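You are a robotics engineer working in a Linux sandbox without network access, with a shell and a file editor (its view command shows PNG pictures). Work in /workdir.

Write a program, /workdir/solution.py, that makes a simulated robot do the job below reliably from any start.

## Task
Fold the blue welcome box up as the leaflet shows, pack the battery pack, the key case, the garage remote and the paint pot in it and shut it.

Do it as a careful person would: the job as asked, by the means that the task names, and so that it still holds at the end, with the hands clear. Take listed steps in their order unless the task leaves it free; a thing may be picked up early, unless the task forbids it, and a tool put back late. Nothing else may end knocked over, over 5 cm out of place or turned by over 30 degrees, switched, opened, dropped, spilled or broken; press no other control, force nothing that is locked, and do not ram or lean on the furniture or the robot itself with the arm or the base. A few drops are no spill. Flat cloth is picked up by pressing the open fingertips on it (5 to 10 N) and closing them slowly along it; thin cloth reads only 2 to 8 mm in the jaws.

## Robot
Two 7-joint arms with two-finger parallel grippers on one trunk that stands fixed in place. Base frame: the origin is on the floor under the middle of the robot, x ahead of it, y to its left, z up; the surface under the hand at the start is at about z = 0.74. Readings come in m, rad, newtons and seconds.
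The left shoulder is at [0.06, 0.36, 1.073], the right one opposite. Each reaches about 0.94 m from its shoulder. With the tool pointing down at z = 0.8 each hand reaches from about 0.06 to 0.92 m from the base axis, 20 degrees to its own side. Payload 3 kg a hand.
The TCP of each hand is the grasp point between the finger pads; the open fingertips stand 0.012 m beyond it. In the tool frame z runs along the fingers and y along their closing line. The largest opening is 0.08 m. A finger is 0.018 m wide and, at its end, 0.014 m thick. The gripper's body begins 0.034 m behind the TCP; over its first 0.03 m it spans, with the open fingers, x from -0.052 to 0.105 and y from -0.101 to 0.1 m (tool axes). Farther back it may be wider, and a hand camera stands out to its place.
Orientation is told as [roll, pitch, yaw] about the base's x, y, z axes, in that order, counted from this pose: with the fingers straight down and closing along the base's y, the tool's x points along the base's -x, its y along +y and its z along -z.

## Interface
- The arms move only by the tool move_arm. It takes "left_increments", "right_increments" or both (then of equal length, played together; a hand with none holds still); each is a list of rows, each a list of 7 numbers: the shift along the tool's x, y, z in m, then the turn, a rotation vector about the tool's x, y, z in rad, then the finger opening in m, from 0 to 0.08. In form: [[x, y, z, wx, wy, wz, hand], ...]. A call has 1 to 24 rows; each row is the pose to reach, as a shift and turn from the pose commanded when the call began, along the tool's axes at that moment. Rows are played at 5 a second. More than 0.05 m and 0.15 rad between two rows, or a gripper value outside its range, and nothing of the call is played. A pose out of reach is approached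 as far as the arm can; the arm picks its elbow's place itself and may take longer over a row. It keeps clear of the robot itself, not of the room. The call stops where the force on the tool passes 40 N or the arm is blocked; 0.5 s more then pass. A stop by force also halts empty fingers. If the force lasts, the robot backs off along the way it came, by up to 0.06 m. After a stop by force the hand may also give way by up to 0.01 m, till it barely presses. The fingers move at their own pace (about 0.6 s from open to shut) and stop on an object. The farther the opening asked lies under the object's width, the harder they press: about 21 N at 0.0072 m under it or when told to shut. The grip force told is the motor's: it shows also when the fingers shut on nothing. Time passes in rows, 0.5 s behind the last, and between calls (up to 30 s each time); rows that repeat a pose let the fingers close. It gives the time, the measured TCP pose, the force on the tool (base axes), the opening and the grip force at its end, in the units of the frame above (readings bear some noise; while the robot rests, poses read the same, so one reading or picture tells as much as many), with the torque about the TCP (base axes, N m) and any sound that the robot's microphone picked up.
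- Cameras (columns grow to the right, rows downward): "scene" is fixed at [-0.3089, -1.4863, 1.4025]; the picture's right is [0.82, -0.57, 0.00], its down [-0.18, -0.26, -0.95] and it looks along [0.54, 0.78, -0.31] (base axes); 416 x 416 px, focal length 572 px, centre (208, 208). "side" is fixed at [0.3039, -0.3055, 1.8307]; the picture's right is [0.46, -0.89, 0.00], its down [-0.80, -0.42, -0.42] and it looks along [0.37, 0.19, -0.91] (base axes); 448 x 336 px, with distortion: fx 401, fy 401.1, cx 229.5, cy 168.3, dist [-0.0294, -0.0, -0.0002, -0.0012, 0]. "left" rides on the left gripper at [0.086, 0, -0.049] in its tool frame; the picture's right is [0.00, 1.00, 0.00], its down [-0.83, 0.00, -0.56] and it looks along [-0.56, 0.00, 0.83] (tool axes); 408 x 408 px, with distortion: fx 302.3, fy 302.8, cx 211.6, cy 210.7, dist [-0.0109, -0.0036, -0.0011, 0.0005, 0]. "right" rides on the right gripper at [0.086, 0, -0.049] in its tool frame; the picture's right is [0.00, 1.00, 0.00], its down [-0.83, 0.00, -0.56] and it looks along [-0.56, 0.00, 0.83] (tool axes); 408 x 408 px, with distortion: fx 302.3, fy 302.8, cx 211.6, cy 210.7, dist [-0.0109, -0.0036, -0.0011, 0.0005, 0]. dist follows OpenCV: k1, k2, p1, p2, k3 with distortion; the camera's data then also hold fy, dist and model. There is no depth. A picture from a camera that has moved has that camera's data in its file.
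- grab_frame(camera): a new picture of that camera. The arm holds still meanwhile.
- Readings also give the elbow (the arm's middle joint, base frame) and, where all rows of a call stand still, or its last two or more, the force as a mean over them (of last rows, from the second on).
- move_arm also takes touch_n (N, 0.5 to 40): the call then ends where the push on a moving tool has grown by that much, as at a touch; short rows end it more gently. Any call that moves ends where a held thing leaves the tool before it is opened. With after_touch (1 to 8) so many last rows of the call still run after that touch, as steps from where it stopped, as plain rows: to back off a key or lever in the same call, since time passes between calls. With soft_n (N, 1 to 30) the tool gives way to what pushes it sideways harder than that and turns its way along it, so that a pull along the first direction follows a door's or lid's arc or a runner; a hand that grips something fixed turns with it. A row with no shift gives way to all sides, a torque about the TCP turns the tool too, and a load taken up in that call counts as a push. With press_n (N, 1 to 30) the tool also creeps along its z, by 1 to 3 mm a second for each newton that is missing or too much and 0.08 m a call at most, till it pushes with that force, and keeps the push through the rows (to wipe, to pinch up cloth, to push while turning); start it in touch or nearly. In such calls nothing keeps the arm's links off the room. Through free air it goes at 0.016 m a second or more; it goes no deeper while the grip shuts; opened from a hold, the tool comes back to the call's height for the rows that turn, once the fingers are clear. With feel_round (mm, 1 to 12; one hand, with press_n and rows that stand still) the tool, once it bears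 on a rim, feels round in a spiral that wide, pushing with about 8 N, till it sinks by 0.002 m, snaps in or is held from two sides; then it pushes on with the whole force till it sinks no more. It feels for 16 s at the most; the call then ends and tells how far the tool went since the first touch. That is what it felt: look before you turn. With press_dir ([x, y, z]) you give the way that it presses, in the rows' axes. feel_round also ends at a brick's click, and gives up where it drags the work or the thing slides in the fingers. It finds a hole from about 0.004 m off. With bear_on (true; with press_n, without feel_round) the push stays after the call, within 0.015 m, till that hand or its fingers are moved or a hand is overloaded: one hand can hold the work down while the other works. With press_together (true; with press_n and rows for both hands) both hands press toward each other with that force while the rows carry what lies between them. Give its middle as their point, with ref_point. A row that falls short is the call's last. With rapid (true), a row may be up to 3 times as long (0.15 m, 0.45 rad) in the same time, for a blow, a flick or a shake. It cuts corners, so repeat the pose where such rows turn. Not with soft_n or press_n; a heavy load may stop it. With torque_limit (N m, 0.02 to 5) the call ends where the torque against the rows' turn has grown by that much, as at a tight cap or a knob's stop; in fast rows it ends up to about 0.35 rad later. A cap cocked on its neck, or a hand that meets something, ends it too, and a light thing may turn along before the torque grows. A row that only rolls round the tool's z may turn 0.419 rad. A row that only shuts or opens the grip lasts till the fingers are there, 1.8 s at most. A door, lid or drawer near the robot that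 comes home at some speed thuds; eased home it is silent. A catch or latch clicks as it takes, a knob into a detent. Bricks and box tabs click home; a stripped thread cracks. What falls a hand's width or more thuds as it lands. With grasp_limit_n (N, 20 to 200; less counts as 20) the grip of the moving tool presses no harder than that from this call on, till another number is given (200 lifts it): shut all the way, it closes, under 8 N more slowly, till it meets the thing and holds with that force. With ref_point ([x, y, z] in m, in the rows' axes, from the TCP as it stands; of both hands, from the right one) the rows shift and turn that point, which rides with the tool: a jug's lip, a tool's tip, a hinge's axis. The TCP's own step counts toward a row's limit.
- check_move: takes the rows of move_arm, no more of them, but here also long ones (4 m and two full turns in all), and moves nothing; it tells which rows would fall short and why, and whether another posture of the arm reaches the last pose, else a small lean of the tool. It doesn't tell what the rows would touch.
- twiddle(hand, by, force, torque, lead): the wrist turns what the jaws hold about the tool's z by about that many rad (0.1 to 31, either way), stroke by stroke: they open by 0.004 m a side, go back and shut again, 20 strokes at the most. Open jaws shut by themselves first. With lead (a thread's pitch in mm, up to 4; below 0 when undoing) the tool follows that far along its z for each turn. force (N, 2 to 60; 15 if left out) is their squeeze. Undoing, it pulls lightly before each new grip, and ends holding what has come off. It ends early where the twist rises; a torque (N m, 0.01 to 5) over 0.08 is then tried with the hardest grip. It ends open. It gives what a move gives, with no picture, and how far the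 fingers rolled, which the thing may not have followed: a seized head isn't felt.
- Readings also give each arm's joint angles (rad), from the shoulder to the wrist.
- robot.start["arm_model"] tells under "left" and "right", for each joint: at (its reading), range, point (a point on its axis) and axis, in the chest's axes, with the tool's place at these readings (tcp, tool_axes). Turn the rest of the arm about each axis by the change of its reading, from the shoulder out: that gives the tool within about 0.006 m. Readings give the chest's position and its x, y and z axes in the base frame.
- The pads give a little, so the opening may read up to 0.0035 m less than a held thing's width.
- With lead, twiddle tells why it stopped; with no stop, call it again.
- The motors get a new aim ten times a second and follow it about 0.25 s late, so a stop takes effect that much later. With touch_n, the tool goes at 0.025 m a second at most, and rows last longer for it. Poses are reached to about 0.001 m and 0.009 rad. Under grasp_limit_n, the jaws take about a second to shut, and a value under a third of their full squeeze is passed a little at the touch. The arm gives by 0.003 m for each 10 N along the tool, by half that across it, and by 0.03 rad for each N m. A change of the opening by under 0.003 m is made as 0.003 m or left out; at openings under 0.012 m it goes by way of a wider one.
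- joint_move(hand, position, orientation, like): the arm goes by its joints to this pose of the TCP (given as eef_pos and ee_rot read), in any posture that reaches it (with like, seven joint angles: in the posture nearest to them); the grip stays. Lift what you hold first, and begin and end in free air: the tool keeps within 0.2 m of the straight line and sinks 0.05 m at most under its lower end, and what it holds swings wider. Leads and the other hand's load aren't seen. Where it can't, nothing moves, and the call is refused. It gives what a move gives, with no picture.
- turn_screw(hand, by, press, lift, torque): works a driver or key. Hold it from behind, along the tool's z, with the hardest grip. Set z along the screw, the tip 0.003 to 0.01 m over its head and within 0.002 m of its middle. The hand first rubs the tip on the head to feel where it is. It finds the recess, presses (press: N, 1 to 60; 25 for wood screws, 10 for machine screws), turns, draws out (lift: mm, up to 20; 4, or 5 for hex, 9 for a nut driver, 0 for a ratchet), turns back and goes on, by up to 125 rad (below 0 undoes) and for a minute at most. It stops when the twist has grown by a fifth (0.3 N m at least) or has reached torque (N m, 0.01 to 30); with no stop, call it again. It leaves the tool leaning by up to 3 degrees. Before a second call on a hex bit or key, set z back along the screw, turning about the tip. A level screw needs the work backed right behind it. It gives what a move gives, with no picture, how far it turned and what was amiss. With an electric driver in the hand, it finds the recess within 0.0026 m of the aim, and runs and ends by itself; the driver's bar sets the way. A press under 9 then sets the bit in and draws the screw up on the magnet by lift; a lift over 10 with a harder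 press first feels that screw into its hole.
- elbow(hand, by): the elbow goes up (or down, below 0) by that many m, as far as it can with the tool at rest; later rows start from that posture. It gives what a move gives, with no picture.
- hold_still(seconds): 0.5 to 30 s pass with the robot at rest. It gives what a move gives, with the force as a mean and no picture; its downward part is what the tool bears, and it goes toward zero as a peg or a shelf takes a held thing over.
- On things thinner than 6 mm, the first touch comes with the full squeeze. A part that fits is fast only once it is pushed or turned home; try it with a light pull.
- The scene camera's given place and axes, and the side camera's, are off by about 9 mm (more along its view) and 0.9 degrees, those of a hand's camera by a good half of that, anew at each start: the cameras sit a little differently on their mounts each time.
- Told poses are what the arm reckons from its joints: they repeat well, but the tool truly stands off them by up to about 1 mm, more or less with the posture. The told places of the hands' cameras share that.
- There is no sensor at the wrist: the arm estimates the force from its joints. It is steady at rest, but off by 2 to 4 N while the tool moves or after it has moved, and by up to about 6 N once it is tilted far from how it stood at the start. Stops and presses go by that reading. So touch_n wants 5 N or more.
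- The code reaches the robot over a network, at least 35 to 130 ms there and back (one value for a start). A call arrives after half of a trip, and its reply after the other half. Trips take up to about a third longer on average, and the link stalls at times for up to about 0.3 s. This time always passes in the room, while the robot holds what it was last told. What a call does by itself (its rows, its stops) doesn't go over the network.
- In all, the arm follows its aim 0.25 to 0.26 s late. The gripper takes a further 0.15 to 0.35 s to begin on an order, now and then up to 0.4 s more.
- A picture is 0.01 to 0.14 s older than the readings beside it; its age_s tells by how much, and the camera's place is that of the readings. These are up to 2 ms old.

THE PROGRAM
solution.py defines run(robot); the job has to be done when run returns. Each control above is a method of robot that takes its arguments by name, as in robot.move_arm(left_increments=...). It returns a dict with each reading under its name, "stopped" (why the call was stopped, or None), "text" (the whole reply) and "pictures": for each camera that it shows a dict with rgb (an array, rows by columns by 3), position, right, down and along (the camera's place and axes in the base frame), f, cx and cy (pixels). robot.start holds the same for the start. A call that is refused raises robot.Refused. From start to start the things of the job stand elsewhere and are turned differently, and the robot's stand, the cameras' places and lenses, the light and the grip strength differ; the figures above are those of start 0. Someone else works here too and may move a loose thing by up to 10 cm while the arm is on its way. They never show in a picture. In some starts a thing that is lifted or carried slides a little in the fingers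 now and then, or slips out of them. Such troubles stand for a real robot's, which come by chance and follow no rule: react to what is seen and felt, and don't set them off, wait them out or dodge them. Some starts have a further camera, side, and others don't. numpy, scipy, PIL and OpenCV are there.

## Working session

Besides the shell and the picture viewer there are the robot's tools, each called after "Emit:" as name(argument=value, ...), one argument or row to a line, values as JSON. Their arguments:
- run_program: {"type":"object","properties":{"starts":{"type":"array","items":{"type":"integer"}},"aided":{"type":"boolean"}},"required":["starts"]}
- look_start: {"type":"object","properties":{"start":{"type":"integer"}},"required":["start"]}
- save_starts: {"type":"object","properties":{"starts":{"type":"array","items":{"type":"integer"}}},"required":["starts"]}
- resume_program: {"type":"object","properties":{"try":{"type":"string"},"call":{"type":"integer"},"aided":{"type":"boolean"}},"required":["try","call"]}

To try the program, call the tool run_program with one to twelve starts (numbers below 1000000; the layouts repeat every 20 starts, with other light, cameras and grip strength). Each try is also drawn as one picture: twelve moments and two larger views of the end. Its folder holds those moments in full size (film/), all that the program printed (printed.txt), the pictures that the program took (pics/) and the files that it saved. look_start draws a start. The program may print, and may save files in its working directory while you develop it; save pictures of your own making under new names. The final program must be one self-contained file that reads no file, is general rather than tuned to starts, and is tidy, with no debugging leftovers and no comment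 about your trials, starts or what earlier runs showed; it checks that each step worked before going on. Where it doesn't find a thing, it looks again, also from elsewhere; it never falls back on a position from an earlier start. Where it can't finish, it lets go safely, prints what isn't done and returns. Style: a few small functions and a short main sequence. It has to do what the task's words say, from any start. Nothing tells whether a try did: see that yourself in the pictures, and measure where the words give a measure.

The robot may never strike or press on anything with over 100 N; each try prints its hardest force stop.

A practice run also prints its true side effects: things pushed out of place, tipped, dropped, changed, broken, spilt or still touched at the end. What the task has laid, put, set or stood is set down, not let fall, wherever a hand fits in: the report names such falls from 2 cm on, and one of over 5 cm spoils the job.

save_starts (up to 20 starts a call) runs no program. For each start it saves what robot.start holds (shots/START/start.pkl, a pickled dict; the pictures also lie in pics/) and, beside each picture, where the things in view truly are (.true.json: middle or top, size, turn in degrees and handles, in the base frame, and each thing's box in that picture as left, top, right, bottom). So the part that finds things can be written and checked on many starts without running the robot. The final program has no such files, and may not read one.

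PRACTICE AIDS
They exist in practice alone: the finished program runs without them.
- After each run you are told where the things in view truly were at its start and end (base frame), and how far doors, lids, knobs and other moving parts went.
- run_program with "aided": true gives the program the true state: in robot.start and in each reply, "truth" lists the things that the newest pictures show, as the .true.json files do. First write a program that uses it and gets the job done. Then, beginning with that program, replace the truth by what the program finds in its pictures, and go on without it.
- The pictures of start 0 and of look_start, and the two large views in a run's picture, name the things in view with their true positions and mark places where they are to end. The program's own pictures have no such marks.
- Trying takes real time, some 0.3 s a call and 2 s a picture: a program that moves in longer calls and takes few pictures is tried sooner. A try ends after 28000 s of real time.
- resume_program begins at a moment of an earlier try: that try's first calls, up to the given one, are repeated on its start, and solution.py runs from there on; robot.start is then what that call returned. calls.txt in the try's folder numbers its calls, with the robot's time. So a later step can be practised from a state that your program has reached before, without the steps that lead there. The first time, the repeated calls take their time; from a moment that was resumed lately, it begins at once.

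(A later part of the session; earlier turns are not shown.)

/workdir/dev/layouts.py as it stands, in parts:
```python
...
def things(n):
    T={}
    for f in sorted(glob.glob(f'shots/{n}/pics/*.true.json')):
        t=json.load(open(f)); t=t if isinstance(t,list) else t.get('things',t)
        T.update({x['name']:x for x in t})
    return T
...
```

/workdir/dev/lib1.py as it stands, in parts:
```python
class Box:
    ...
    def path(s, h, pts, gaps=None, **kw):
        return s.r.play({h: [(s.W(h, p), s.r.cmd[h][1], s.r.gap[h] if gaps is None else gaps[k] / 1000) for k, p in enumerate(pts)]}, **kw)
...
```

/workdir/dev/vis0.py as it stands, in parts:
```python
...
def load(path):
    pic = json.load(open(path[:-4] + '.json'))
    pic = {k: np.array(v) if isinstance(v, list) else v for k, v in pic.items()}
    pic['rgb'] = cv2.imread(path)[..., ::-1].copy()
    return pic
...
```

```bash
cd /workdir && cat dev/lib0.py dev/lib4.py dev/lib5.py dev/lib6.py dev/lib7.py dev/lib8.py
```

```text
import numpy as np, cv2, pickle, time, os
from scipy.spatial.transform import Rotation as Rot

DOWN = np.diag([-1.0, 1.0, -1.0])
def rot(axis, deg):
    a = np.array(axis, float)
    return Rot.from_rotvec(a / np.linalg.norm(a) * np.radians(deg)).as_matrix()
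X, Y, Z = np.eye(3)
CAM_P = np.array([0.086, 0, -0.049]); CAM_A = np.array([-0.5618, 0, 0.8273])

class Rig:
    def __init__(s, robot):
        s.robot = robot; s.last = robot.start; s.cmd = {}
        for h in ('left', 'right'):
            s.sync(h); 
        s.gap = {h: min(0.08, max(0, s.last[h + '_finger_gap'])) for h in ('left', 'right')}
    def meas(s, h):
        return np.array(s.last[h + '_eef_pos']), Rot.from_euler('xyz', s.last[h + '_ee_rot']).as_matrix() @ DOWN
    def sync(s, h):
        s.cmd[h] = s.meas(h)
    def play(s, paths, **kw):
        n = len(next(iter(paths.values())))
        for i in range(0, n, 24):
            args = {}
            for h, path in paths.items():
                p0, R0 = s.cmd[h]
                args[h + '_increments'] = [[*map(float, R0.T @ (p - p0)), *map(float, Rot.from_matrix(R0.T @ R).as_rotvec()), float(g)] for p, R, g in path[i:i + 24]]
            s.last = s.robot.move_arm(**args, **kw)
            for h, path in paths.items():
                p, R, g = path[i:i + 24][-1]
                s.cmd[h] = (p, R); s.gap[h] = g
            if s.last['stopped']:
                print('STOPPED', s.last['stopped'])
                for h in paths: s.sync(h)
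                return False
        return True
    def go(s, step=0.04, turn=0.13, hold=0, opts={}, **tg):
        n = 1
        for h, (p, R, g) in tg.items():
            p0, R0 = s.cmd[h]
            n = max(n, int(np.ceil(np.linalg.norm(np.array(p) - p0) / step)), int(np.ceil(Rot.from_matrix(R0.T @ R).magnitude() / turn)))
        paths = {}
        for h, (p, R, g) in tg.items():
            p0, R0 = s.cmd[h]; w = Rot.from_matrix(R0.T @ R).as_rotvec()
            g = s.gap[h] if g is None else g
            paths[h] = [(p0 + (np.array(p) - p0) * min(1, k / n), R0 @ Rot.from_rotvec(w * min(1, k / n)).as_matrix(), g) for k in range(1, n + 1 + hold)]
        return s.play(paths, **opts)
    def show(s, tag, h):
        p, R = s.meas(h)
        print(tag, h, 't', s.last['clock'], 'pos', p.round(4), 'err', ((p - s.cmd[h][0]) * 1000).round(1), 'rerr', np.degrees(Rot.from_matrix(R @ s.cmd[h][1].T).as_rotvec()).round(1), 'F', s.last[h + '_force'], 'gap', s.last[h + '_finger_gap'])

POSES = None
def parts(rep):
    return {t['name'].replace('blue welcome box ', ''): t for t in rep.get('truth', [])}
def ang(rep):
    P = parts(rep); b = P.get('blue welcome box')
    out = []
    for n, t in sorted(P.items()):
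        if 'now' in t and abs(t['now'] - SEEN.get(n, 0)) > EPS:
            SEEN[n] = t['now']; out.append('%s=%g' % (''.join(w[0] for w in n.split()), t['now']))
    if b and SEEN.get('b') != (b['centre'], b['yaw'], b['tilt']):
        SEEN['b'] = (b['centre'], b['yaw'], b['tilt']); out.append('| box %s %g %g' % SEEN['b'])
    return ' '.join(out)
SEEN = {}; EPS = 0.7
def extra(rep):
    return [l for l in rep['text'].split('\n') if not l.startswith(('clock', 'left_', 'right_', 'chest', 'right joints', 'left joints'))]
def lidpt(psi, x, s, m):
    c, sn = cs(psi)
    return np.array([x, 96.5 + s * c - m * sn, 1.5 + s * sn + m * c])
def raise_lid(robot, r, b):
    h = 'left'
    b.go(left=((0, 338, 70), 0, 60), right=((0, -60, 70), 90, 80)); trim(r)
    relocate(b, robot.grab_frame(camera='right'))
    b.go(right=((0, -60, 9), 90, 80)); b.go(step=3, right=((0, -60, -6), 90, 80)); b.log('hold', 'right')
    b.go(left=((0, 335, 18), 0, 60)); b.go(left=((0, 327.5, 18), 0, 60)); b.go(left=((0, 327.5, 18), 0, 0)); b.log('pinch', h)
    for seg in np.array_split(np.linspace(0, 90, 19)[1:], 3):
        b.path(h, [lidpt(t, 0, 230.7, 0) + 16.5 * Z for t in seg]); b.log('lift %d' % seg[-1], h)
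    b.path(h, [lidpt(t, 0, 230.5, 0) + 16.5 * Z for t in (95, 100, 100, 100, 100, 100)]); b.log('lift 100', h)
    b.path(h, [lidpt(t, 0, 230.7, 0) + 16.5 * Z for t in range(95, 44, -5)]); b.log('down', h)
    b.go(left=(b.at(h), 0, 50)); b.log('open', h)
    b.go(left=(b.at(h) + 50 * Z, 0, 50)); b.log('off', h)
def twist(robot, r, b, sg, psi, top=122):
    h = 'left'; yaw0 = 0 if sg > 0 else -180
    def P(t, s, g):
        c, sn = cs(t)
        return tip(b, h, lidpt(psi, sg * (87 + 29 * c), s, 29 * sn), yaw0 - sg * t, psi - 90, g)
    r.go(left=P(0, 280, 70)); r.go(left=P(0, 235, 70)); r.cmd[h] = (r.meas(h)[0], r.cmd[h][1]); robot.grab_frame(camera='left')
    r.go(step=.015, left=P(0, 195, 70)); b.log('in', h)
    r.go(left=P(0, 195, 0)); b.log('pinch', h)
    for seg in np.array_split(np.linspace(0, top, 21)[1:], 5):
        r.play({h: [P(t, 195, 0) for t in seg]}); b.log('twist %d' % seg[-1], h)
    robot.grab_frame(camera='left')
    r.play({h: [P(t, 195, 0) for t in np.linspace(top, 62, 10)]}); b.log('back', h)
    r.go(left=P(62, 195, 25)); r.go(left=P(62, 260, 25)); b.log('off', h)
def squeeze(robot, r, b, sg, psi, last=8):
    h = 'left'; yaw0 = -180 if sg > 0 else 0
    def P(th, s, g=None, back=0):
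        E = 39 * np.array(cs(th)); k = 0
        for _ in range(4):
            Q = np.array([-30, -1.5 - 9 * abs(np.sin(k))]); k = np.arctan2(*(E - Q))
        g = np.linalg.norm(E - Q) if g is None else g
        u, m = Q + g / 2 * np.array([np.sin(k), np.cos(k)])
        return tip(b, h, lidpt(psi, sg * (87 + u), s, m - back), yaw0 + sg * np.degrees(k), psi - 90, g)
    r.go(left=P(55, 260, 80, 35)); r.go(step=.02, left=P(55, 195, 80, 35)); b.log('in', h)
    r.go(step=.01, left=P(55, 195, 80)); b.log('up', h); robot.grab_frame(camera='left')
    for seg in np.array_split(np.linspace(55, 140, 18), 3):
        r.play({h: [P(t, 195) for t in seg]}); b.log('roll %d' % seg[-1], h)
    r.go(hold=5, left=P(140, 195, last)); b.log('shut', h); robot.grab_frame(camera='left')
    r.go(hold=2, left=P(140, 195, 60)); b.log('open', h)
    r.go(left=P(140, 260, 60, 10)); b.log('off', h)
def roll(robot, r, b, sg, top=40):
    yawB = -180 if sg > 0 else 0
    b.go(left=((sg * 101, 245, 60), yawB, 80)); r.cmd['left'] = (r.meas('left')[0], r.cmd['left'][1])
    b.go(left=((sg * 101, 245, 8), yawB, 80)); b.go(step=4, left=((sg * 101, 245, -7), yawB, 80)); b.log('pin', 'left')
    A = np.array([sg * 90, 0, 1.5])
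    def P(t):
        T = rot(Y, sg * t); p = A + T @ (np.array([0, -93, 6 + 12]) - A) + 3 * Z * min(1, t / 20)
        return b.O + b.B @ (p + b.dz['right'] * Z) / 1000, b.B @ T @ DOWN, 0.0
    for seg in np.array_split(np.linspace(0, top, 13)[1:], 4):
        r.play({'right': [P(t) for t in seg]}); b.log('roll %d T%s' % (seg[-1], r.last['right_torque']), 'right')
    print(r.last['right_joint angles'], r.last['right_elbow'], r.last['left_elbow'], file=LOG)
    robot.grab_frame(camera='scene')
    r.play({'right': [P(t) for t in np.linspace(top, 0, 9)[1:]]}); b.log('back', 'right')
    b.go(left=((sg * 101, 245, 60), yawB, 80)); b.log('unpin', 'left')
def over(robot, r, b, sg, top=170, dwell=2):
    h = 'left'; u = np.array([sg, 0, 0.]); H = np.array([sg * 87, 296, 1.5])
    def C(th, pre=0):
        c, sn = cs(th)
        p = H + 1.5 * (u * sn - Z * c) + (38.5 * (u * c + Z * sn) - 7 * Z if th < 90 else 31.5 * (u * c + Z * sn))
        return p + (14 - pre) * u - Z * np.interp(th, [120, 170], [0, 4])
    b.go(left=((sg * 146, 296, 60), -90, 0), right=((-sg * 12, 188, 70), 90, 80)); trim(r)
    relocate(b, robot.grab_frame(camera='left'))
    b.go(left=((sg * 146, 296, 8), -90, 0), right=((-sg * 12, 188, 8), 90, 80)); b.go(step=4, left=((sg * 146, 296, 2), -90, 0), right=((-sg * 12, 188, -8), 90, 80)); b.log('hold', 'right')
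    b.path(h, [C(13, -2), C(13, 1), C(14, 3)]); b.log('edge', h)
    for seg in np.array_split(np.linspace(18, top, 24), 6):
        b.path(h, [C(t, np.interp(t, [20, 50, 120, 160], [4, 6, 4, 0])) for t in seg]); b.log('arc %d' % seg[-1], h)
    b.path(h, [b.at(h)] * dwell + [C(t) + 3 * Z for t in range(top - 10, 90, -12)] + [C(90, -5) + 30 * Z]); b.log('free', h)
    b.up(70)
def pack(robot, r, b):
    T = {}
    for cam in ('scene', 'left', 'right'): T.update(parts(robot.grab_frame(camera=cam)))
    T.update({'battery pack': dict(centre=[.555, .378], yaw=77), 'paint pot': dict(centre=[.714, .418], yaw=90), 'key case': dict(centre=[.606, -.316], yaw=-86), 'garage remote': dict(centre=[.548, -.416], yaw=29 + 90)})
    for name, h, w, spot in (('battery pack', 'left', 53, (-31, 39)), ('paint pot', 'left', 42, (35, -36)), ('key case', 'right', 45, (-34, -36)), ('garage remote', 'right', 34, (39, 39))):
        o = 'left' if h == 'right' else 'right'; out = -90 if h == 'left' else 90
        p = b.loc(h, np.array([*T[name]['centre'][:2], .74]))[:2]; yaw = (T[name]['yaw'] - 5.6 - out + 90) % 180 - 90 + out
        b.go(**{h: ((*p, 90), yaw, 80), o: ((0, -250 if o == 'right' else 300, 120), -out, None)}); trim(r)
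        b.go(step=25, **{h: ((*p, 4), yaw, 80)}); b.go(**{h: ((*p, 4), yaw, 0)}); b.log('grip', h)
        b.go(**{h: ((*p, 90), yaw, 0)}); b.go(**{h: ((*spot, 90), out, 0)}); trim(r)
        b.go(step=25, **{h: ((*spot, 15), out, 0)}); b.go(step=4, **{h: ((*spot, 7), out, 0)}); b.log('set', h)
        b.go(**{h: ((*spot, 7), out, w + 8)}); b.log('open', h); b.go(**{h: ((*spot, 90), out, None)})
    robot.grab_frame(camera='right')
def d(a): c, sn = cs(a); return np.array([0, c, sn])
def corner(t): return np.array([0, 96.5, 1.5]) + 48.1 * d(min(90, max(t - 10, t / 2))) + 182.9 * d(t)
def shut(robot, r, b):
    h = 'left'
    b.go(left=((0, 338, 90), 0, 60), right=((0, -93, 90), 0, 30)); trim(r)
    relocate(b, robot.grab_frame(camera='right'))
    b.go(step=25, left=((0, 335, 18), 0, 60), right=((0, -93, 25), 0, 30)); b.go(left=((0, 327.5, 18), 0, 60)); b.go(left=((0, 327.5, 18), 0, 0), right=((0, -93, 25), 0, 0)); b.log('pinch', h)
    def pinched(t):
        lean = np.interp(t, [25, 70], [0, 30]); return tip(b, h, corner(t) + 16.5 * d(90 + lean), 0, lean, 0)
    def hook(Q, g, lean=30): return tip(b, h, Q + g / 2 * d(180 + lean), 0, lean, g)
    def Q(t, k=35): return corner(t) + 1.5 * d(t - 90) - k * d(max(t, 120))
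    r.play({h: [pinched(t) for t in np.linspace(0, 75, 16)[1:]]}); b.log('lift', h)
    r.play({h: [hook(Q(75, -16.5), g) for g in (8, 16, 24, 32, 40)]}); b.log('open', h)
    r.play({h: [hook(Q(75 + k / 2, -16.5 + 5.15 * k), 40 + 4 * k) for k in range(1, 11)]}); b.log('hook', h)
    robot.grab_frame(camera='scene')
    b.go(right=((0, -93, 25), 0, 30)); b.go(right=((0, -93, 60), 0, 30)); b.go(right=((0, -380, 100), 0, 30)); b.log('f off', h)
    for seg in np.array_split(np.arange(85, 161, 5), 4):
        r.play({h: [hook(Q(t), 80) for t in seg]}); b.log('arc %d' % seg[-1], h)
    robot.grab_frame(camera='scene'); robot.grab_frame(camera='left')
    for seg in np.array_split(np.linspace(80, 36, 12)[1:], 2):
        r.play({h: [hook(Q(160), g) for g in seg]}); b.log('tuck', h)
    robot.grab_frame(camera='left')
    for seg in ((162, 164, 166), (168, 170, 171)):
        r.play({h: [hook(Q(t), 36) for t in seg]}); b.log('enter %d' % seg[-1], h)
    robot.grab_frame(camera='scene'); robot.grab_frame(camera='left')
    r.play({h: [hook(Q(171), g) for g in (40, 44, 48)]}); b.log('let', h)
    r.play({h: [hook(Q(171 + k * .6), 48, 30 - 5 * k) for k in range(1, 7)]}); b.log('upright', h)
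    for t in (177, 179, 180, 181, 182):
        r.play({h: [hook(Q(t), 48, 0)]}); b.log('press %d' % t, h)
    b.go(left=(b.at(h) + 60 * Z, 0, 48)); b.log('off', h)
    r.last = robot.hold_still(seconds=10); robot.grab_frame(camera='scene'); b.go(left=(b.at(h) + 60 * Z, 0, 48)); b.log('later', h)
def flap_over(robot, r, b, top=165, dwell=1):
    h = 'left'; H = np.array([0, 327.5, 1.5])
    def C(th):
        return H + 1.5 * d(th - 90) + (39 * d(th) - 7 * Z if th < 90 else 32 * d(th)) + 7.8 * Y - Z * np.interp(th, [120, 170], [0, 2])
    b.go(left=((0, 365, 80), -90, 80), right=((0, 180, 80), 90, 80)); trim(r)
    relocate(b, robot.grab_frame(camera='left'))
    b.go(left=((0, 365, 25), -90, 80), right=((0, 180, 8), 90, 80)); b.go(step=4, right=((0, 180, -5), 90, 80))
    b.path(h, [C(t) for t in np.linspace(50, top, 16)] + [C(top)] * dwell); b.log('flap', h)
    b.path(h, [C(t) + 3 * Z for t in range(top - 10, 80, -12)] + [C(80) + 30 * Z]); b.log('free', h); b.up(80)
def hook(b, Q, g, lean): return tip(b, 'left', Q + g / 2 * d(180 + lean), 0, lean, g)
def prebend(robot, r, b, top=60):
    h = 'left'
    b.go(left=((0, 329, 80), 0, 40), right=((0, -93, 80), 0, 30)); trim(r)
    b.go(step=25, left=((0, 329, 18), 0, 40), right=((0, -93, 25), 0, 30)); b.go(left=((0, 327.5, 18), 0, 0), right=((0, -93, 25), 0, 0)); b.log('pinch', h)
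    def pinched(t, g=0):
        lean = np.interp(t, [10, 50], [0, 35]); return tip(b, h, corner(t) + 16.5 * d(90 + lean), 0, lean, g)
    r.play({h: [pinched(t) for t in np.linspace(0, top, 11)[1:]]}); b.log('lift', h)
    r.play({h: [pinched(t) for t in np.linspace(top, 17, 9)[1:]]}); r.go(left=pinched(17, 40)); b.log('open', h)
    b.go(left=(b.at(h) + 40 * Z, None, 40), right=((0, -93, 25), 0, 30)); b.up(80); b.log('off', h)
def sure(r, paths):
    if not r.play(paths): r.go(step=.004, **{h: p[-1] for h, p in paths.items()})
def shut(robot, r, b):
    h = 'left'
    def stop(lean): return tip(b, 'right', np.array([0, -98.5, 42]) - 8.8 * d(lean), 90, lean, 80)
    def Q(t, k=35, lean=0): return corner(t) + 1.5 * d(max(t - 90, lean)) - k * d(max(t, 90 + lean))
    b.go(right=((0, -115, 80), 90, 80)); trim(r)
    relocate(b, robot.grab_frame(camera='right'))
    def on(t):
        lean = np.interp(t, [50, 110], [-33, 0])
        return hook(b, Q(t, np.interp(t, [30, 50, 85, 115], [4.5, 9, 17, 35]), lean), np.interp(t, [90, 115], [70, 80]), lean)
    b.go(step=25, right=((0, -112, 42), 90, 80)); r.go(right=stop(15), left=hook(b, Q(9, -75, -33) + 12 * d(-33), 70, -33)); trim(r)
    r.go(step=.015, left=hook(b, Q(9, 4.5, -33) + 8 * d(-33), 70, -33)); b.log('behind %s' % r.last['left_elbow'], h)
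    for seg in np.array_split(np.arange(10, 131, 5), 2):
        r.play({h: [on(t) for t in seg], 'right': [stop(np.interp(t, [40, 90], [15, 40])) for t in seg]}); b.log('arc %d' % seg[-1], h)
    r.go(right=tip(b, 'right', (0, -330, 60), 90, 30, 80)); b.log('f off', h)
    for seg in np.array_split(np.arange(135, 161, 5), 1):
        r.play({h: [on(t) for t in seg]}); b.log('arc %d' % seg[-1], h)
    def tuck(t, th, rho):
        v = corner(t) + rho * d(t + th) + 1.5 * d(t + th - 90) - Q(t)
        return Q(t), np.linalg.norm(v), np.degrees(np.arctan2(-v[2], -v[1]))
    sure(r, {h: [hook(b, Q(160), g, l) for g, l in ((76, 0), (72, 1), (68, 2), (64, 4))]}); b.log('near', h)
    for seg in np.array_split(np.linspace(58, 106, 9), 3):
        sure(r, {h: [hook(b, *tuck(160, th, np.interp(th, [58, 106], [33, 27]))) for th in seg]}); b.log('tuck %d' % seg[-1], h)
    for seg in ((162, 164, 166), (168, 170)):
        sure(r, {h: [hook(b, *tuck(t, 106, 27)) for t in seg]}); b.log('enter %d' % seg[-1], h)
    robot.grab_frame(camera='right')
    _, g, l = tuck(170, 106, 27)
    sure(r, {h: [hook(b, Q(170 + k * .8), g + 3.2 * max(0, k - 3), l * (1 - k / 6)) for k in range(1, 7)]}); b.log('upright', h)
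    for t in (177, 180, 182):
        sure(r, {h: [hook(b, Q(t), 50, 0)]}); b.log('press %d' % t, h)
    b.go(left=(b.at(h) + 25 * Z, 0, 50)); b.log('off', h)
    for k in range(2):
        r.last = robot.hold_still(seconds=10); b.go(left=(b.at(h), 0, 50)); b.log('later', h)
    for t in (177, 180, 182, 183, 184):
        sure(r, {h: [hook(b, Q(t), 50, 0)]}); b.log('press %d' % t, h)
    r.last = robot.hold_still(seconds=20)
    b.go(left=(b.at(h) + 60 * Z, 0, 50)); b.log('off', h)
    for k in range(2):
        r.last = robot.hold_still(seconds=15); b.go(left=(b.at(h), 0, 50)); b.log('later', h)
    robot.grab_frame(camera='scene'); robot.grab_frame(camera='right'); robot.grab_frame(camera='left')
def lidpt(t, s, w=-1.5): return corner(t) + (s - 182.9) * d(t) + w * d(t + 90)
def edgeB(b, Q, lean, g=70): return tip(b, 'left', Q + (g / 2 + 14) * d(lean), 0, lean, g)
def edgeF(b, Q, lean): return tip(b, 'right', Q - 8.8 * d(lean), 90, lean, 80)
def clamp(b, t, y=98.5, g=70):
    P = np.array([0, y, 41.]); H = lidpt(t, 0); v = P - H; a = v @ d(t)
    Q = H + (a + np.sqrt(g * g - v @ v + a * a)) * d(t)
    return tip(b, 'left', (P + Q) / 2, 0, np.degrees(np.arctan2(*(P - Q)[:0:-1])), g)
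def lift_lid(robot, r, b):
    h = 'left'
    def stop(lean): return edgeF(b, np.array([0, -98.5, 42]), lean)
    def Q(t, k, lean): return corner(t) + 1.5 * d(max(t - 90, lean)) - k * d(max(t, 90 + lean))
    b.go(right=((0, -115, 80), 90, 80), left=((0, 400, 110), 0, 70)); trim(r)
    relocate(b, robot.grab_frame(camera='right'))
    def on(t):
        lean = np.interp(t, [50, 90], [-33, -25])
        return edgeB(b, Q(t, np.interp(t, [30, 50, 85, 105, 132, 156], [4.5, 9, 20, 33, 35, 100]), lean), lean, np.interp(t, [60, 120], [14, 70]))
    b.go(step=25, right=((0, -112, 42), 90, 80)); r.go(right=stop(15), left=edgeB(b, Q(9, -75, -33) + 12 * d(-33), -33, 14)); trim(r)
    r.go(step=.015, left=edgeB(b, Q(9, 0, -33) + 8 * d(-33), -33, 14)); b.log('behind %s' % r.last['left_elbow'], h)
    for seg in np.array_split(np.r_[10:131:5], 2):
        r.play({h: [on(t) for t in seg], 'right': [stop(np.interp(t, [40, 90], [15, 40])) for t in seg]}); b.log('arc %d' % seg[-1], h)
    r.go(right=tip(b, 'right', (0, -200, 100), 90, 30, 80)); b.log('f off', h)
    r.play({h: [on(t) for t in range(132, 157, 3)]}); b.log('slide', h)
def tuck(robot, r, b, t0):
    h = 'left'; T = 162
    r.go(step=.005, left=clamp(b, T, 106)); r.go(step=.004, left=clamp(b, T)); b.log('clamp', h)
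    def on(t, th, rho): return edgeF(b, corner(t) + rho * d(t + th) + 1.5 * d(t + th - 90), 20)
    robot.grab_frame(camera='right')
    r.go(right=on(T, 0, 40)); r.go(right=on(T, 45, 33))
    for seg in np.array_split(np.linspace(55, 110, 12), 4):
        r.play({'right': [on(T, th, np.interp(th, [55, 110], [34, 32])) for th in seg]}); b.log('tuck %d %s %s' % (seg[-1], r.last['left_force'], dev(b, h).round(1)), 'right')
    for seg in ((163.5, 165, 167), (168.5, 170, 171)):
        r.play({h: [clamp(b, t) for t in seg], 'right': [on(t, 272 - t, np.interp(t, [164, 171], [32, 19])) for t in seg]}); b.log('enter %d %s' % (seg[-1], r.last['left_force']), 'right')
    r.go(left=clamp(b, 174)); b.log('more', h)
    robot.grab_frame(camera='right')
    r.go(right=edgeF(b, np.array([0, -105, 65]), 20)); b.log('let', h)
    r.go(right=tip(b, 'right', (0, -110, 100), 90, 20, 80)); r.go(right=tip(b, 'right', (0, -76, 100), 90, 20, 80))
    for z in (70, 60, 54, 50):
        r.go(step=.006, right=tip(b, 'right', (0, -76, z), 90, 20, 80)); b.log('press', 'right')
    r.go(left=clamp(b, 165, 96)); b.log('square', h)
    r.go(left=clamp(b, 160, 110)); b.log('b off', h)
    b.up(130); b.log('off', h)
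    for k in range(3):
        r.last = robot.hold_still(seconds=15); b.go(left=(b.at(h), None, None)); b.log('later', h)
    robot.grab_frame(camera='scene'); robot.grab_frame(camera='right'); robot.grab_frame(camera='left')
```

```bash
cd /workdir && for f in e8 e9 e10 e15 e16 e20; do echo "--- $f"; cat dev/$f.py; done
```

```text
--- e8
def run(robot):
    r = Rig(robot); b = Box(r, 0, 0, 0); b.dz = {'left': 0.1, 'right': -0.7}
    r.cmd['left'] = (r.cmd['left'][0] - rot(Z, 5.1) @ np.array([2.4, -1.8, 8.6]) / 1000, rot(Z, 5.1 - 90) @ DOWN); r.gap = {'left': .08, 'right': .08}
    relocate(b, robot.grab_frame(camera='right'))
    b.go(right=((0, -93.2, 70), 90, 80)); b.go(step=5, right=((0, -93.2, 42), 90, 80)); b.log('f on both', 'right')
    b.go(left=((0, 93.1, 70), -90, 80)); b.log('b off', 'left')
    b.go(hold=3, left=((0, 86, 60), -90, 14)); b.go(step=20, left=((0, 86, 8), -90, 14)); b.go(step=4, left=((0, 86, -7), -90, 14)); b.log('b', 'left')
    b.go(right=((0, -93.2, 70), 90, 80)); b.log('f off', 'left')
    b.go(right=((0, -225, 70), 0, 0))
    relocate(b, robot.grab_frame(camera='right'))
    def P(t, pre=2.5): return chain(t, .7 * t, .6 * t) + [0, pre - 10.1, -0.7]
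    b.go(right=(P(0, -6) + 8 * Z, 0, 0))
    b.path('right', [P(0, -6) + 3 * Z, P(0, -6), P(0, -4), P(0, -1), P(0, 1), P(0)]); b.log('edge', 'right')
    for seg in ((.5, 1.2, 2.5, 4, 6), (8, 10, 12, 15), (18, 21, 24, 27), (30, 33, 36)):
        b.path('right', [P(t) for t in seg]); b.log('curl %g' % seg[-1], 'right')
    b.path('right', [P(t, -(36 - t) / 3) for t in (32, 28, 24, 20, 16, 12)]); b.log('back', 'right')
    g = 32
    def C(al, be, ga):
        psi = al + be + ga
        return (chain(al, be, ga, 47.9, 1.5) - 15 * Z if psi < 90 else chain(al, be, ga, 32.9, 1.5)) - (13 + g / 2) * Y
    b.go(right=(C(10, 7, 6) + [0, -12, 0], 0, 0)); b.go(hold=3, right=(C(10, 7, 6) + [0, -12, 0], 0, g)); b.log('behind', 'right')
    for seg in np.linspace(10, 90, 24).reshape(4, -1):
        b.path('right', [C(t, np.interp(t, [0, 36, 90], [0, 25, 48]), np.interp(t, [0, 36, 90], [0, 22, 42])) for t in seg]); b.log('raise %.0f' % seg[-1], 'right')
    robot.grab_frame(camera='right')
    for y, z in ((-88, 45), (-90, 35), (-93, 24)):
        b.go(step=4, right=((0, y, z), 0, g)); b.log('down', 'right')
    robot.grab_frame(camera='right')
    for g in (22, 14, 10, 6):
        b.go(hold=3, right=((0, -93, 24), 0, g)); b.log('pinch', 'right')
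    robot.grab_frame(camera='right')
    b.go(hold=3, right=((0, -93, 24), 0, 25)); b.log('open', 'right')
    b.go(right=((0, -93, 80), 0, 25)); b.log('off', 'right')
    b.up(); b.log('off', 'left')
    robot.grab_frame(camera='scene')
--- e9
EPS = 0.15
def run(robot):
    r = Rig(robot); b = Box(r, 0.5175, -0.0583, 5.71); b.dz = {'left': 0.1, 'right': -0.7}
    b0 = Box(r, 0.5167, -0.0579, 5.71); b0.dz = b.dz
    r.cmd['right'] = (b0.W('right', (0, -93, 24)), b0.R(0)); r.cmd['left'] = (b0.W('left', (-2, 87, -7)), b0.R(-90))
    def log(t): b.log(t + ' %.0f' % (r.last['right_gripper_force']), 'right')
    b.go(step=4, right=((0, -93, 3), 0, 22)); log('down')
    b.go(hold=5, right=((0, -93, 3), 0, 0)); log('pinch')
    b.go(hold=3, right=((0, -93, 2), 0, 5)); log('relax')
    for z in (-2, -6):
        b.go(right=((0, -93, z), 0, 5)); log('down')
    b.go(hold=3, right=((0, -93, 12), 0, 25)); log('open')
    b.go(right=((0, -93, 70), 0, 25)); log('up')
    b.go(right=((0, -90, 60), 90, 80)); log('over')
    for z in (53, 50, 47, 44, 41, 38, 50, 60):
        b.go(right=((0, -90, z), 90, 80)); log('press')
    b.up(); log('off')
    robot.grab_frame(camera='scene')
--- e10
def run(robot):
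    r = Rig(robot); b = Box(r, 0.5175, -0.0583, 5.71); b.dz = {'left': 0.1, 'right': -0.7}
    b.go(left=((0, 317, 80), -90, 80), right=((-145, 210, 80), 90, 0))
    relocate(b, robot.grab_frame(camera='right'))
    b.press('left', 10)
    b.steer('right', (-87, 210), (-1, 0), 40.4, 10.3, 170, dwell=3)
    b.go(right=((-60, 205, 80), 90, 0)); b.go(right=((145, 205, 80), 90, 0))
    relocate(b, robot.grab_frame(camera='right'))
    b.steer('right', (87, 210), (1, 0), 40.4, 10.3, 170, dwell=3, pv0=5)
    b.up(); b.go(left=((0, 385, 80), -90, 80), right=((0, 185, 80), 90, 60))
    relocate(b, robot.grab_frame(camera='left'))
    b.press('right', 10)
    b.steer('left', (0, 327.5), (0, 1), 40, 8.8, 115, dwell=1, pv0=5)
    b.up()
    robot.grab_frame(camera='scene')
--- e15
def run(robot):
    r = Rig(robot); b = Box(r, 0.5175, -0.058, 5.67); b.dz = {'left': 0.1, 'right': -0.7}
    b.go(left=((0, 245, 70), -90, 80), right=((0, -93, 70), 0, 40)); trim(r)
    relocate(b, robot.grab_frame(camera='right'))
    b.go(step=15, right=((0, -93, 6), 0, 40)); b.go(right=((0, -93, 6), 0, 0)); b.log('grip', 'right')
    for sg in (1, -1): roll(robot, r, b, sg)
    b.go(right=((0, -93, 6), 0, 40)); b.up(70); b.log('off', 'right')
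    for sg in (-1, 1): over(robot, r, b, sg)
    robot.grab_frame(camera='scene')
--- e16
def run(robot):
    r = Rig(robot); b = Box(r, 0.522, -0.054, 5.67); b.dz = {'left': 0.1, 'right': -0.7}
    pack(robot, r, b); shut(robot, r, b)
--- e20
EPS = 0.5
def run(robot):
    r = Rig(robot); b = Box(r, 0.522, -0.054, 5.67); b.dz = {'left': 0.1, 'right': -0.7}
    b.go(left=((0, 260, 80), -90, 80), right=((0, -93, 80), 90, 80)); trim(r)
    b.go(step=10, right=((0, -93, 53), 90, 80), left=((0, 260, 8), -90, 80)); b.log('free', 'left')
    b.go(step=4, right=((0, -93, 40), 90, 80)); b.log('hold', 'right')
    for lean, z in ((0, -1), (-15, 1.3), (0, 1.5)):
        for y in (260, 268, 276, 268, 260):
            r.go(step=.004, left=tip(b, 'left', (0, y, z), -90, lean, 80)); b.log('drag %d %s' % (lean, r.last['left_force']), 'left')
        r.last = robot.hold_still(seconds=5); b.log('wait', 'left')
        r.go(left=tip(b, 'left', (0, 260, 12), -90, lean, 80)); b.log('free', 'left')
    b.go(right=((0, -93, 80), 90, 80))
    for y in (260, 268, 276, 268, 260):
        r.go(step=.004, left=tip(b, 'left', (0, y, -5), -90, 0, 80)); b.log('table %s' % r.last['left_force'], 'left')
    b.up()
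```

```bash
cd /workdir && cat dev/vis0.py dev/outline.py dev/layouts.py dev/sheet.py; ls runs/033_start20 runs/033_start20/pics; cat runs/033_start20/pics/*left.json | head -40; ls shots | head -30; ls shots/0
```

```text
import numpy as np, cv2, pickle, json, glob
def project(pic, P):
    d = np.asarray(P) - pic['position']
    z = d @ pic['along']; x = d @ pic['right'] / z; y = d @ pic['down'] / z
    k1, k2, p1, p2, k3 = pic.get('dist', np.zeros(5))
    r2 = np.minimum(x * x + y * y, 2); k = 1 + r2 * (k1 + r2 * (k2 + r2 * k3))
    u = x * k + 2 * p1 * x * y + p2 * (r2 + 2 * x * x); v = y * k + p1 * (r2 + 2 * y * y) + 2 * p2 * x * y
    uv = np.stack([pic['cx'] + pic['f'] * u, pic['cy'] + pic.get('fy', pic['f']) * v], -1)
    uv[z < 0.01] = -1e4
    return uv
def load(path):
    pic = json.load(open(path[:-4] + '.json'))
    pic = {k: np.array(v) if isinstance(v, list) else v for k, v in pic.items()}
    pic['rgb'] = cv2.imread(path)[..., ::-1].copy()
    return pic
def sample(pic, P):
    uv = project(pic, P).astype(np.float32)
    return cv2.remap(pic['rgb'], uv[..., 0], uv[..., 1], cv2.INTER_LINEAR)
import sys; sys.path.insert(0,'dev')
from vis0 import *
from scipy.optimize import least_squares
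from scipy.spatial.transform import Rotation as Rot
pics=[load(f'runs/002_start19/pics/{n:03d}_left.png') for n in (27,29,31,34,36,38,41,43)]
O=np.array([0.4912,0.019,0.74]);B=Rot.from_euler('z',-15.43,degrees=True).as_matrix()
def fix(p,e):
    q=dict(p);C=np.c_[p['right'],p['down'],p['along']];q['position']=p['position']+C@e[:3]/1000
    q['right'],q['down'],q['along']=(C@Rot.from_rotvec(e[3:]/1000).as_matrix()).T;return q
H0=np.array([(33,-198.5),(35,-201.5),(66,-201.5),(68,-198.5),(85,-198.5),(88.5,-151.4),(88.5,-146),(95,-146),(95,-154),(128,-154),(138,-134),(138,-94.6),(139.7,-94.6),(139.7,94.6),(138,94.6),(138,127.5),(128,147.5),(95,147.5),(88,150),(101,155),(110,164),(118,176),(126.5,193),(126.5,305),(88.5,320),(87,327.5),(82,328),(70,367)],float)
def outline(H):
    V=np.vstack([H,H[::-1]*[-1,1]]);V0=np.vstack([H0,H0[::-1]*[-1,1]])
    pts=[];nr=[]
    for i in range(len(V)):
        a,b=V[i-1],V[i];L0=np.linalg.norm(V0[i]-V0[i-1])
        if L0<10: continue
        t=(b-a)/np.linalg.norm(b-a)
        for s in np.linspace(2.5/L0,1-2.5/L0,max(3,int(L0/5))): pts.append([*(a+(b-a)*s),3]);nr.append([t[1],-t[0],0])
    return np.array(pts),np.array(nr)
W=lambda p:O+p@B.T/1000
x=np.r_[-7.58,2.16,0.67,-3.51,-5.27,7.61,H0.ravel()]
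for rng in (4,3,3):
    obs=[];pts,nr=outline(x[6:].reshape(-1,2))
    for p in pics:
        q=fix(p,x[:6]); s=np.linspace(-rng,rng,41); P=W(pts[:,None]+nr[:,None]*s[None,:,None])
        c=sample(q,P).astype(float); bl=c[...,2]-c[...,0]
        ok=(bl[:,0]>40)&(bl[:,-1]<-15)
        lvl=(bl[:,:1]+bl[:,-1:])/2
        k=(bl>lvl).sum(1); off=-rng+(k-.5)*2*rng/40
        obs.append((ok,project(q,W(pts+nr*off[:,None]))))
    def res(x):
        r=[];pts,nr=outline(x[6:].reshape(-1,2))
        for p,(ok,uv) in zip(pics,obs):
            q=fix(p,x[:6]);a=project(q,W(pts));t=project(q,W(pts+np.cross(nr,[0,0,1])))-a;t/=np.linalg.norm(t,axis=1)[:,None]+1e-9
            r.append(((uv-a)[:,0]*t[:,1]-(uv-a)[:,1]*t[:,0])[ok])
        return np.concatenate(r+[x[:6]/20,(x[6:]-H0.ravel())/5])
    f=least_squares(res,x,loss='soft_l1',f_scale=.5,max_nfev=15);x=f.x;print(x[:6].round(2),np.std(f.fun),len(f.fun))
print(x[6:].reshape(-1,2).round(1).tolist())
import json,glob,numpy as np,cv2
def things(n):
    T={}
    for f in sorted(glob.glob(f'shots/{n}/pics/*.true.json')):
        t=json.load(open(f)); t=t if isinstance(t,list) else t.get('things',t)
        T.update({x['name']:x for x in t})
    return T
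if __name__=='__main__':
  for n in range(20):
    T=things(n); b=T['blue welcome box']; L=T.get('leaflet')
    print(n,b['centre'][:2],b['yaw'],'L',L and (L['centre'],L['yaw']),[k for k in T if not k.startswith('blue') and k not in('leaflet','battery pack','key case','garage remote','paint pot')], 'side' if glob.glob(f'shots/{n}/pics/*side.png') else '')
import sys
from PIL import Image, ImageDraw
out,cols,scale=sys.argv[1],int(sys.argv[2]),float(sys.argv[3]); fs=sys.argv[4:]
ims=[Image.open(f).convert('RGB') for f in fs]
ims=[i.resize((int(i.width*scale),int(i.height*scale)),Image.LANCZOS) for i in ims]
w=max(i.width for i in ims);h=max(i.height for i in ims)
S=Image.new('RGB',(w*cols,h*((len(ims)+cols-1)//cols)))
for k,i in enumerate(ims):
    ImageDraw.Draw(i).text((3,3),'/'.join(fs[k].split('/')[-3::2]),fill=(255,0,0)); S.paste(i,(w*(k%cols),h*(k//cols)))
S.save(out)
runs/033_start20:
calls.txt
film
film.png
log.txt
pics
printed.txt
solution.py

runs/033_start20/pics:
000_left.json
000_left.png
000_right.json
000_right.png
000_scene.json
000_scene.png
000_side.json
000_side.png
002_left.json
002_left.png
003_right.json
003_right.png
005_left.json
005_left.png
006_right.json
006_right.png
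009_left.json
009_left.png
010_right.json
010_right.png
012_left.json
012_left.png
013_right.json
013_right.png
{"position": [0.4122, 0.2154, 1.0809], "right": [-0.0031, 1.0, 0.0013], "down": [0.8282, 0.0018, 0.5604], "along": [0.5604, 0.0028, -0.8283], "f": 302.3, "cx": 211.6, "cy": 210.7, "fy": 302.8, "dist": [-0.0109, -0.0036, -0.0011, 0.0005, 0], "model": "radial", "age_s": 0.019}{"position": [0.3552, 0.3616, 1.2536], "right": [-0.0037, 1.0, -0.0029], "down": [0.9104, 0.0046, 0.4139], "along": [0.414, -0.001, -0.9104], "f": 302.3, "cx": 211.6, "cy": 210.7, "fy": 302.8, "dist": [-0.0109, -0.0036, -0.0011, 0.0005, 0], "model": "radial", "age_s": 0.023}{"position": [0.3558, 0.0999, 1.2533], "right": [0.0006, 1.0, 0.0029], "down": [0.9125, -0.0017, 0.4092], "along": [0.4092, 0.0025, -0.9125], "f": 302.3, "cx": 211.6, "cy": 210.7, "fy": 302.8, "dist": [-0.0109, -0.0036, -0.0011, 0.0005, 0], "model": "radial", "age_s": 0.013}{"position": [0.6198, 0.2201, 0.9703], "right": [0.5607, 0.828, -0.0035], "down": [0.6885, -0.4639, 0.5574], "along": [0.46, -0.3149, -0.8302], "f": 302.3, "cx": 211.6, "cy": 210.7, "fy": 302.8, "dist": [-0.0109, -0.0036, -0.0011, 0.0005, 0], "model": "radial", "age_s": 0.044}{"position": [0.7582, 0.2275, 0.949], "right": [0.83, -0.5577, -0.0053], "down": [-0.459, -0.6886, 0.5613], "along": [-0.3166, -0.4634, -0.8276], "f": 302.3, "cx": 211.6, "cy": 210.7, "fy": 302.8, "dist": [-0.0109, -0.0036, -0.0011, 0.0005, 0], "model": "radial", "age_s": 0.022}0
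1
10
11
12
13
14
15
16
17
18
19
2
3
4
5
6
7
8
9
pics
start.pkl
```

```bash
cd /workdir && cat dev/e21.py; python dev/layouts.py; python - <<'E'
import sys; sys.path.insert(0,'dev')
from layouts import *
print(np.load('dev/true_poses.npy').round(4))
for n in range(20):
    T=things(n)
    print(n,[(k[:3],[round(1000*v) for v in T[k]['centre'][:2]],round(T[k]['yaw'])) for k in ('battery pack','key case','garage remote','paint pot') if k in T])
print(T['battery pack'],T['key case'],T['garage remote'],T['paint pot'],T['leaflet'])
E
nproc; free -g
```

```text
import pickle
def run(robot):
    a = Arms(robot); T = {}
    def shoot():
        for h in SIDE:
            r = robot.grab_frame(camera=h); T.update({t['name']: t for t in r['truth']})
            print(h, a.give(h).round(1), np.degrees(Rotation.from_matrix(a.measured(h)[1] @ a.aim[h][1].T).as_rotvec()).round(2), a.reply[h + '_elbow'], file=open('log.txt', 'a'))
    for shift in (130, -130):
        a.hover({h: (vec(430, 230 * s + shift, 440), rot(Y, 10) @ DOWN, 80) for h, s in SIDE.items()}); shoot()
    b = T['blue welcome box']; O = vec(*b['centre'][:2], 0) * 1000; B = rot(Z, b['yaw']); f, k = ('right', 'left') if abs(b['yaw']) < 90 else ('left', 'right')
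    R = rot(Z, (b['yaw'] + 90) % 180 - 90)
    a.hover({f: (O + B @ vec(0, -90, 170) - 30 * X, R @ DOWN, 80), k: (O + B @ vec(0, 250, 170) - 30 * X, R @ DOWN, 80)}); shoot()
    a.hover({f: (O + B @ vec(0, -70, 150), R @ rot(Z, -90 * SIDE[f]) @ DOWN, 80), k: (O + B @ vec(0, 230, 150), R @ rot(Z, -90 * SIDE[k]) @ DOWN, 80)}); shoot()
0 [0.582, -0.035] -34.0 L None [] side
1 [0.469, -0.068] 3.0 L None [] side
2 [0.536, -0.156] 19.0 L None [] side
3 [0.435, 0.02] 0.0 L ([0.779, 0.192, 0.873], -83.0) [] side
4 [0.543, -0.105] 16.0 L ([0.863, 0.101, 0.873], -82.0) [] side
5 [0.638, -0.042] 10.0 L None [] side
6 [0.458, -0.094] 27.0 L ([0.745, 0.077, 0.873], -81.0) [] side
7 [0.459, -0.01] 19.0 L ([0.792, 0.065, 0.873], -96.0) [] side
8 [0.51, -0.053] 5.0 L None [] side
9 [0.466, 0.065] -25.0 L None [] side
10 [0.449, 0.132] 176.0 L None [] side
11 [0.555, 0.02] 5.0 L None [] side
12 [0.522, -0.104] -12.0 L ([0.862, -0.147, 0.873], -89.0) [] side
13 [0.603, -0.135] 18.0 L None [] side
14 [0.491, -0.1] 2.0 L ([0.789, -0.114, 0.873], -80.0) [] side
15 [0.567, 0.081] 33.0 L None [] side
16 [0.654, 0.049] -8.0 L None [] side
17 [0.543, -0.107] -8.0 L None [] side
18 [0.564, -0.051] 31.0 L None [] side
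19 [0.491, 0.019] -15.0 L ([0.856, -0.009, 0.873], -93.0) [] side
[[ 5.8240e-01 -3.4700e-02 -5.8710e-01]
 [ 4.6890e-01 -6.8000e-02  5.2700e-02]
 [ 5.3600e-01 -1.5620e-01  3.3610e-01]
 [ 4.3530e-01  1.9900e-02 -2.9000e-03]
 [ 5.4300e-01 -1.0540e-01  2.7940e-01]
 [ 6.3750e-01 -4.1900e-02  1.7140e-01]
 [ 4.5760e-01 -9.3800e-02  4.7060e-01]
 [ 4.5890e-01 -1.0200e-02  3.3730e-01]
 [ 5.1040e-01 -5.3200e-02  8.9000e-02]
 [ 4.6550e-01  6.5100e-02 -4.2880e-01]
 [ 4.4910e-01  1.3180e-01  3.0744e+00]
 [ 5.5450e-01  1.9800e-02  9.5600e-02]
 [ 5.2240e-01 -1.0360e-01 -2.0420e-01]
 [ 6.0310e-01 -1.3470e-01  3.1060e-01]
 [ 4.9100e-01 -1.0030e-01  3.7000e-02]
 [ 5.6670e-01  8.1100e-02  5.8120e-01]
 [ 6.5400e-01  4.8700e-02 -1.3280e-01]
 [ 5.4270e-01 -1.0670e-01 -1.3640e-01]
 [ 5.6410e-01 -5.1500e-02  5.3500e-01]
 [ 4.9120e-01  1.9000e-02 -2.6920e-01]]
0 [('bat', [596, 366], 143), ('key', [591, -370], -52), ('gar', [625, -560], -139), ('pai', [755, 363], -164)]
1 [('bat', [460, 355], -77), ('key', [520, -384], -168), ('gar', [600, -301], 93), ('pai', [775, 292], 152)]
2 [('bat', [406, 264], -141), ('key', [595, -515], -62), ('gar', [467, -418], -132), ('pai', [500, 294], 164)]
3 [('bat', [683, 533], 87), ('key', [373, -235], 16), ('gar', [552, -288], -37), ('pai', [472, 527], 44)]
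4 [('bat', [418, 344], 117), ('key', [524, -435], -105), ('gar', [713, -350], 53), ('pai', [546, 356], 115)]
5 [('bat', [665, 384], 23), ('key', [592, -341], 4), ('gar', [588, -478], -136), ('pai', [553, 383], -10)]
6 [('bat', [428, 443], -8), ('key', [488, -431], 6), ('gar', [609, -318], -60), ('pai', [328, 512], 177)]
7 [('bat', [460, 401], -21), ('key', [446, -398], -136), ('gar', [717, -285], -100), ('pai', [631, 151], 167)]
8 [('bat', [555, 378], 77), ('key', [606, -316], -86), ('gar', [548, -416], 29), ('pai', [714, 418], -119)]
9 [('bat', [426, 471], -173), ('key', [642, -305], 54), ('gar', [715, -151], 21), ('pai', [521, 499], -73)]
10 [('bat', [546, 409], -93), ('key', [395, -320], 96), ('gar', [576, -310], 22), ('pai', [604, 490], 6)]
11 [('bat', [566, 461], -48), ('key', [608, -233], 119), ('gar', [592, -393], -24), ('pai', [704, 388], 135)]
12 [('bat', [579, 457], -167), ('key', [592, -489], 64), ('gar', [724, -79], -170), ('pai', [605, 335], -120)]
13 [('bat', [562, 476], -172), ('key', [607, -408], -88), ('gar', [425, -297], -166), ('pai', [520, 400], -135)]
14 [('bat', [709, 257], 154), ('key', [654, -414], 28), ('gar', [377, -301], -127), ('pai', [543, 389], 87)]
15 [('bat', [546, 432], 129), ('key', [587, -189], -102), ('gar', [454, -142], -111), ('pai', [598, 589], -53)]
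16 [('bat', [644, 500], 75), ('key', [524, -255], -152), ('gar', [682, -321], 52), ('pai', [433, 373], 161)]
17 [('bat', [574, 475], -162), ('key', [752, -246], -51), ('gar', [527, -409], 61), ('pai', [612, 356], -145)]
18 [('bat', [589, 476], -47), ('key', [721, -334], 112), ('gar', [533, -327], 29), ('pai', [539, 326], -153)]
19 [('bat', [430, 463], 180), ('key', [446, -292], 157), ('gar', [767, -312], -168), ('pai', [491, 548], -8)]
{'name': 'battery pack', 'centre': [0.43, 0.463, 0.748], 'size': [0.06, 0.053, 0.017], 'yaw': 180.0, 'tilt': 0, 'foot_top_z': [0.74, 0.757], 'box': [235, 245, 250, 260]} {'name': 'key case', 'centre': [0.446, -0.292, 0.749], 'size': [0.07, 0.045, 0.018], 'yaw': 157.0, 'tilt': 0, 'foot_top_z': [0.74, 0.758], 'box': [231, 75, 249, 89]} {'name': 'garage remote', 'centre': [0.767, -0.312, 0.748], 'size': [0.034, 0.066, 0.016], 'yaw': -168.0, 'tilt': 0, 'foot_top_z': [0.74, 0.756], 'box': [166, 69, 175, 84]} {'name': 'paint pot', 'centre': [0.491, 0.548, 0.75], 'size': [0.042, 0.042, 0.02], 'yaw': -8.0, 'tilt': 0, 'foot_top_z': [0.74, 0.76], 'box': [221, 269, 231, 281]} {'name': 'leaflet', 'centre': [0.856, -0.009, 0.873], 'size': [0.42, 0.193, 0.265], 'yaw': -93.0, 'tilt': 0, 'foot_top_z': [0.74, 1.005], 'box': [98, 60, 173, 186]}
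2
               total        used        free      shared  buff/cache   available
Mem:               3           0           3           0           0           3
Swap:              0           0           0
```

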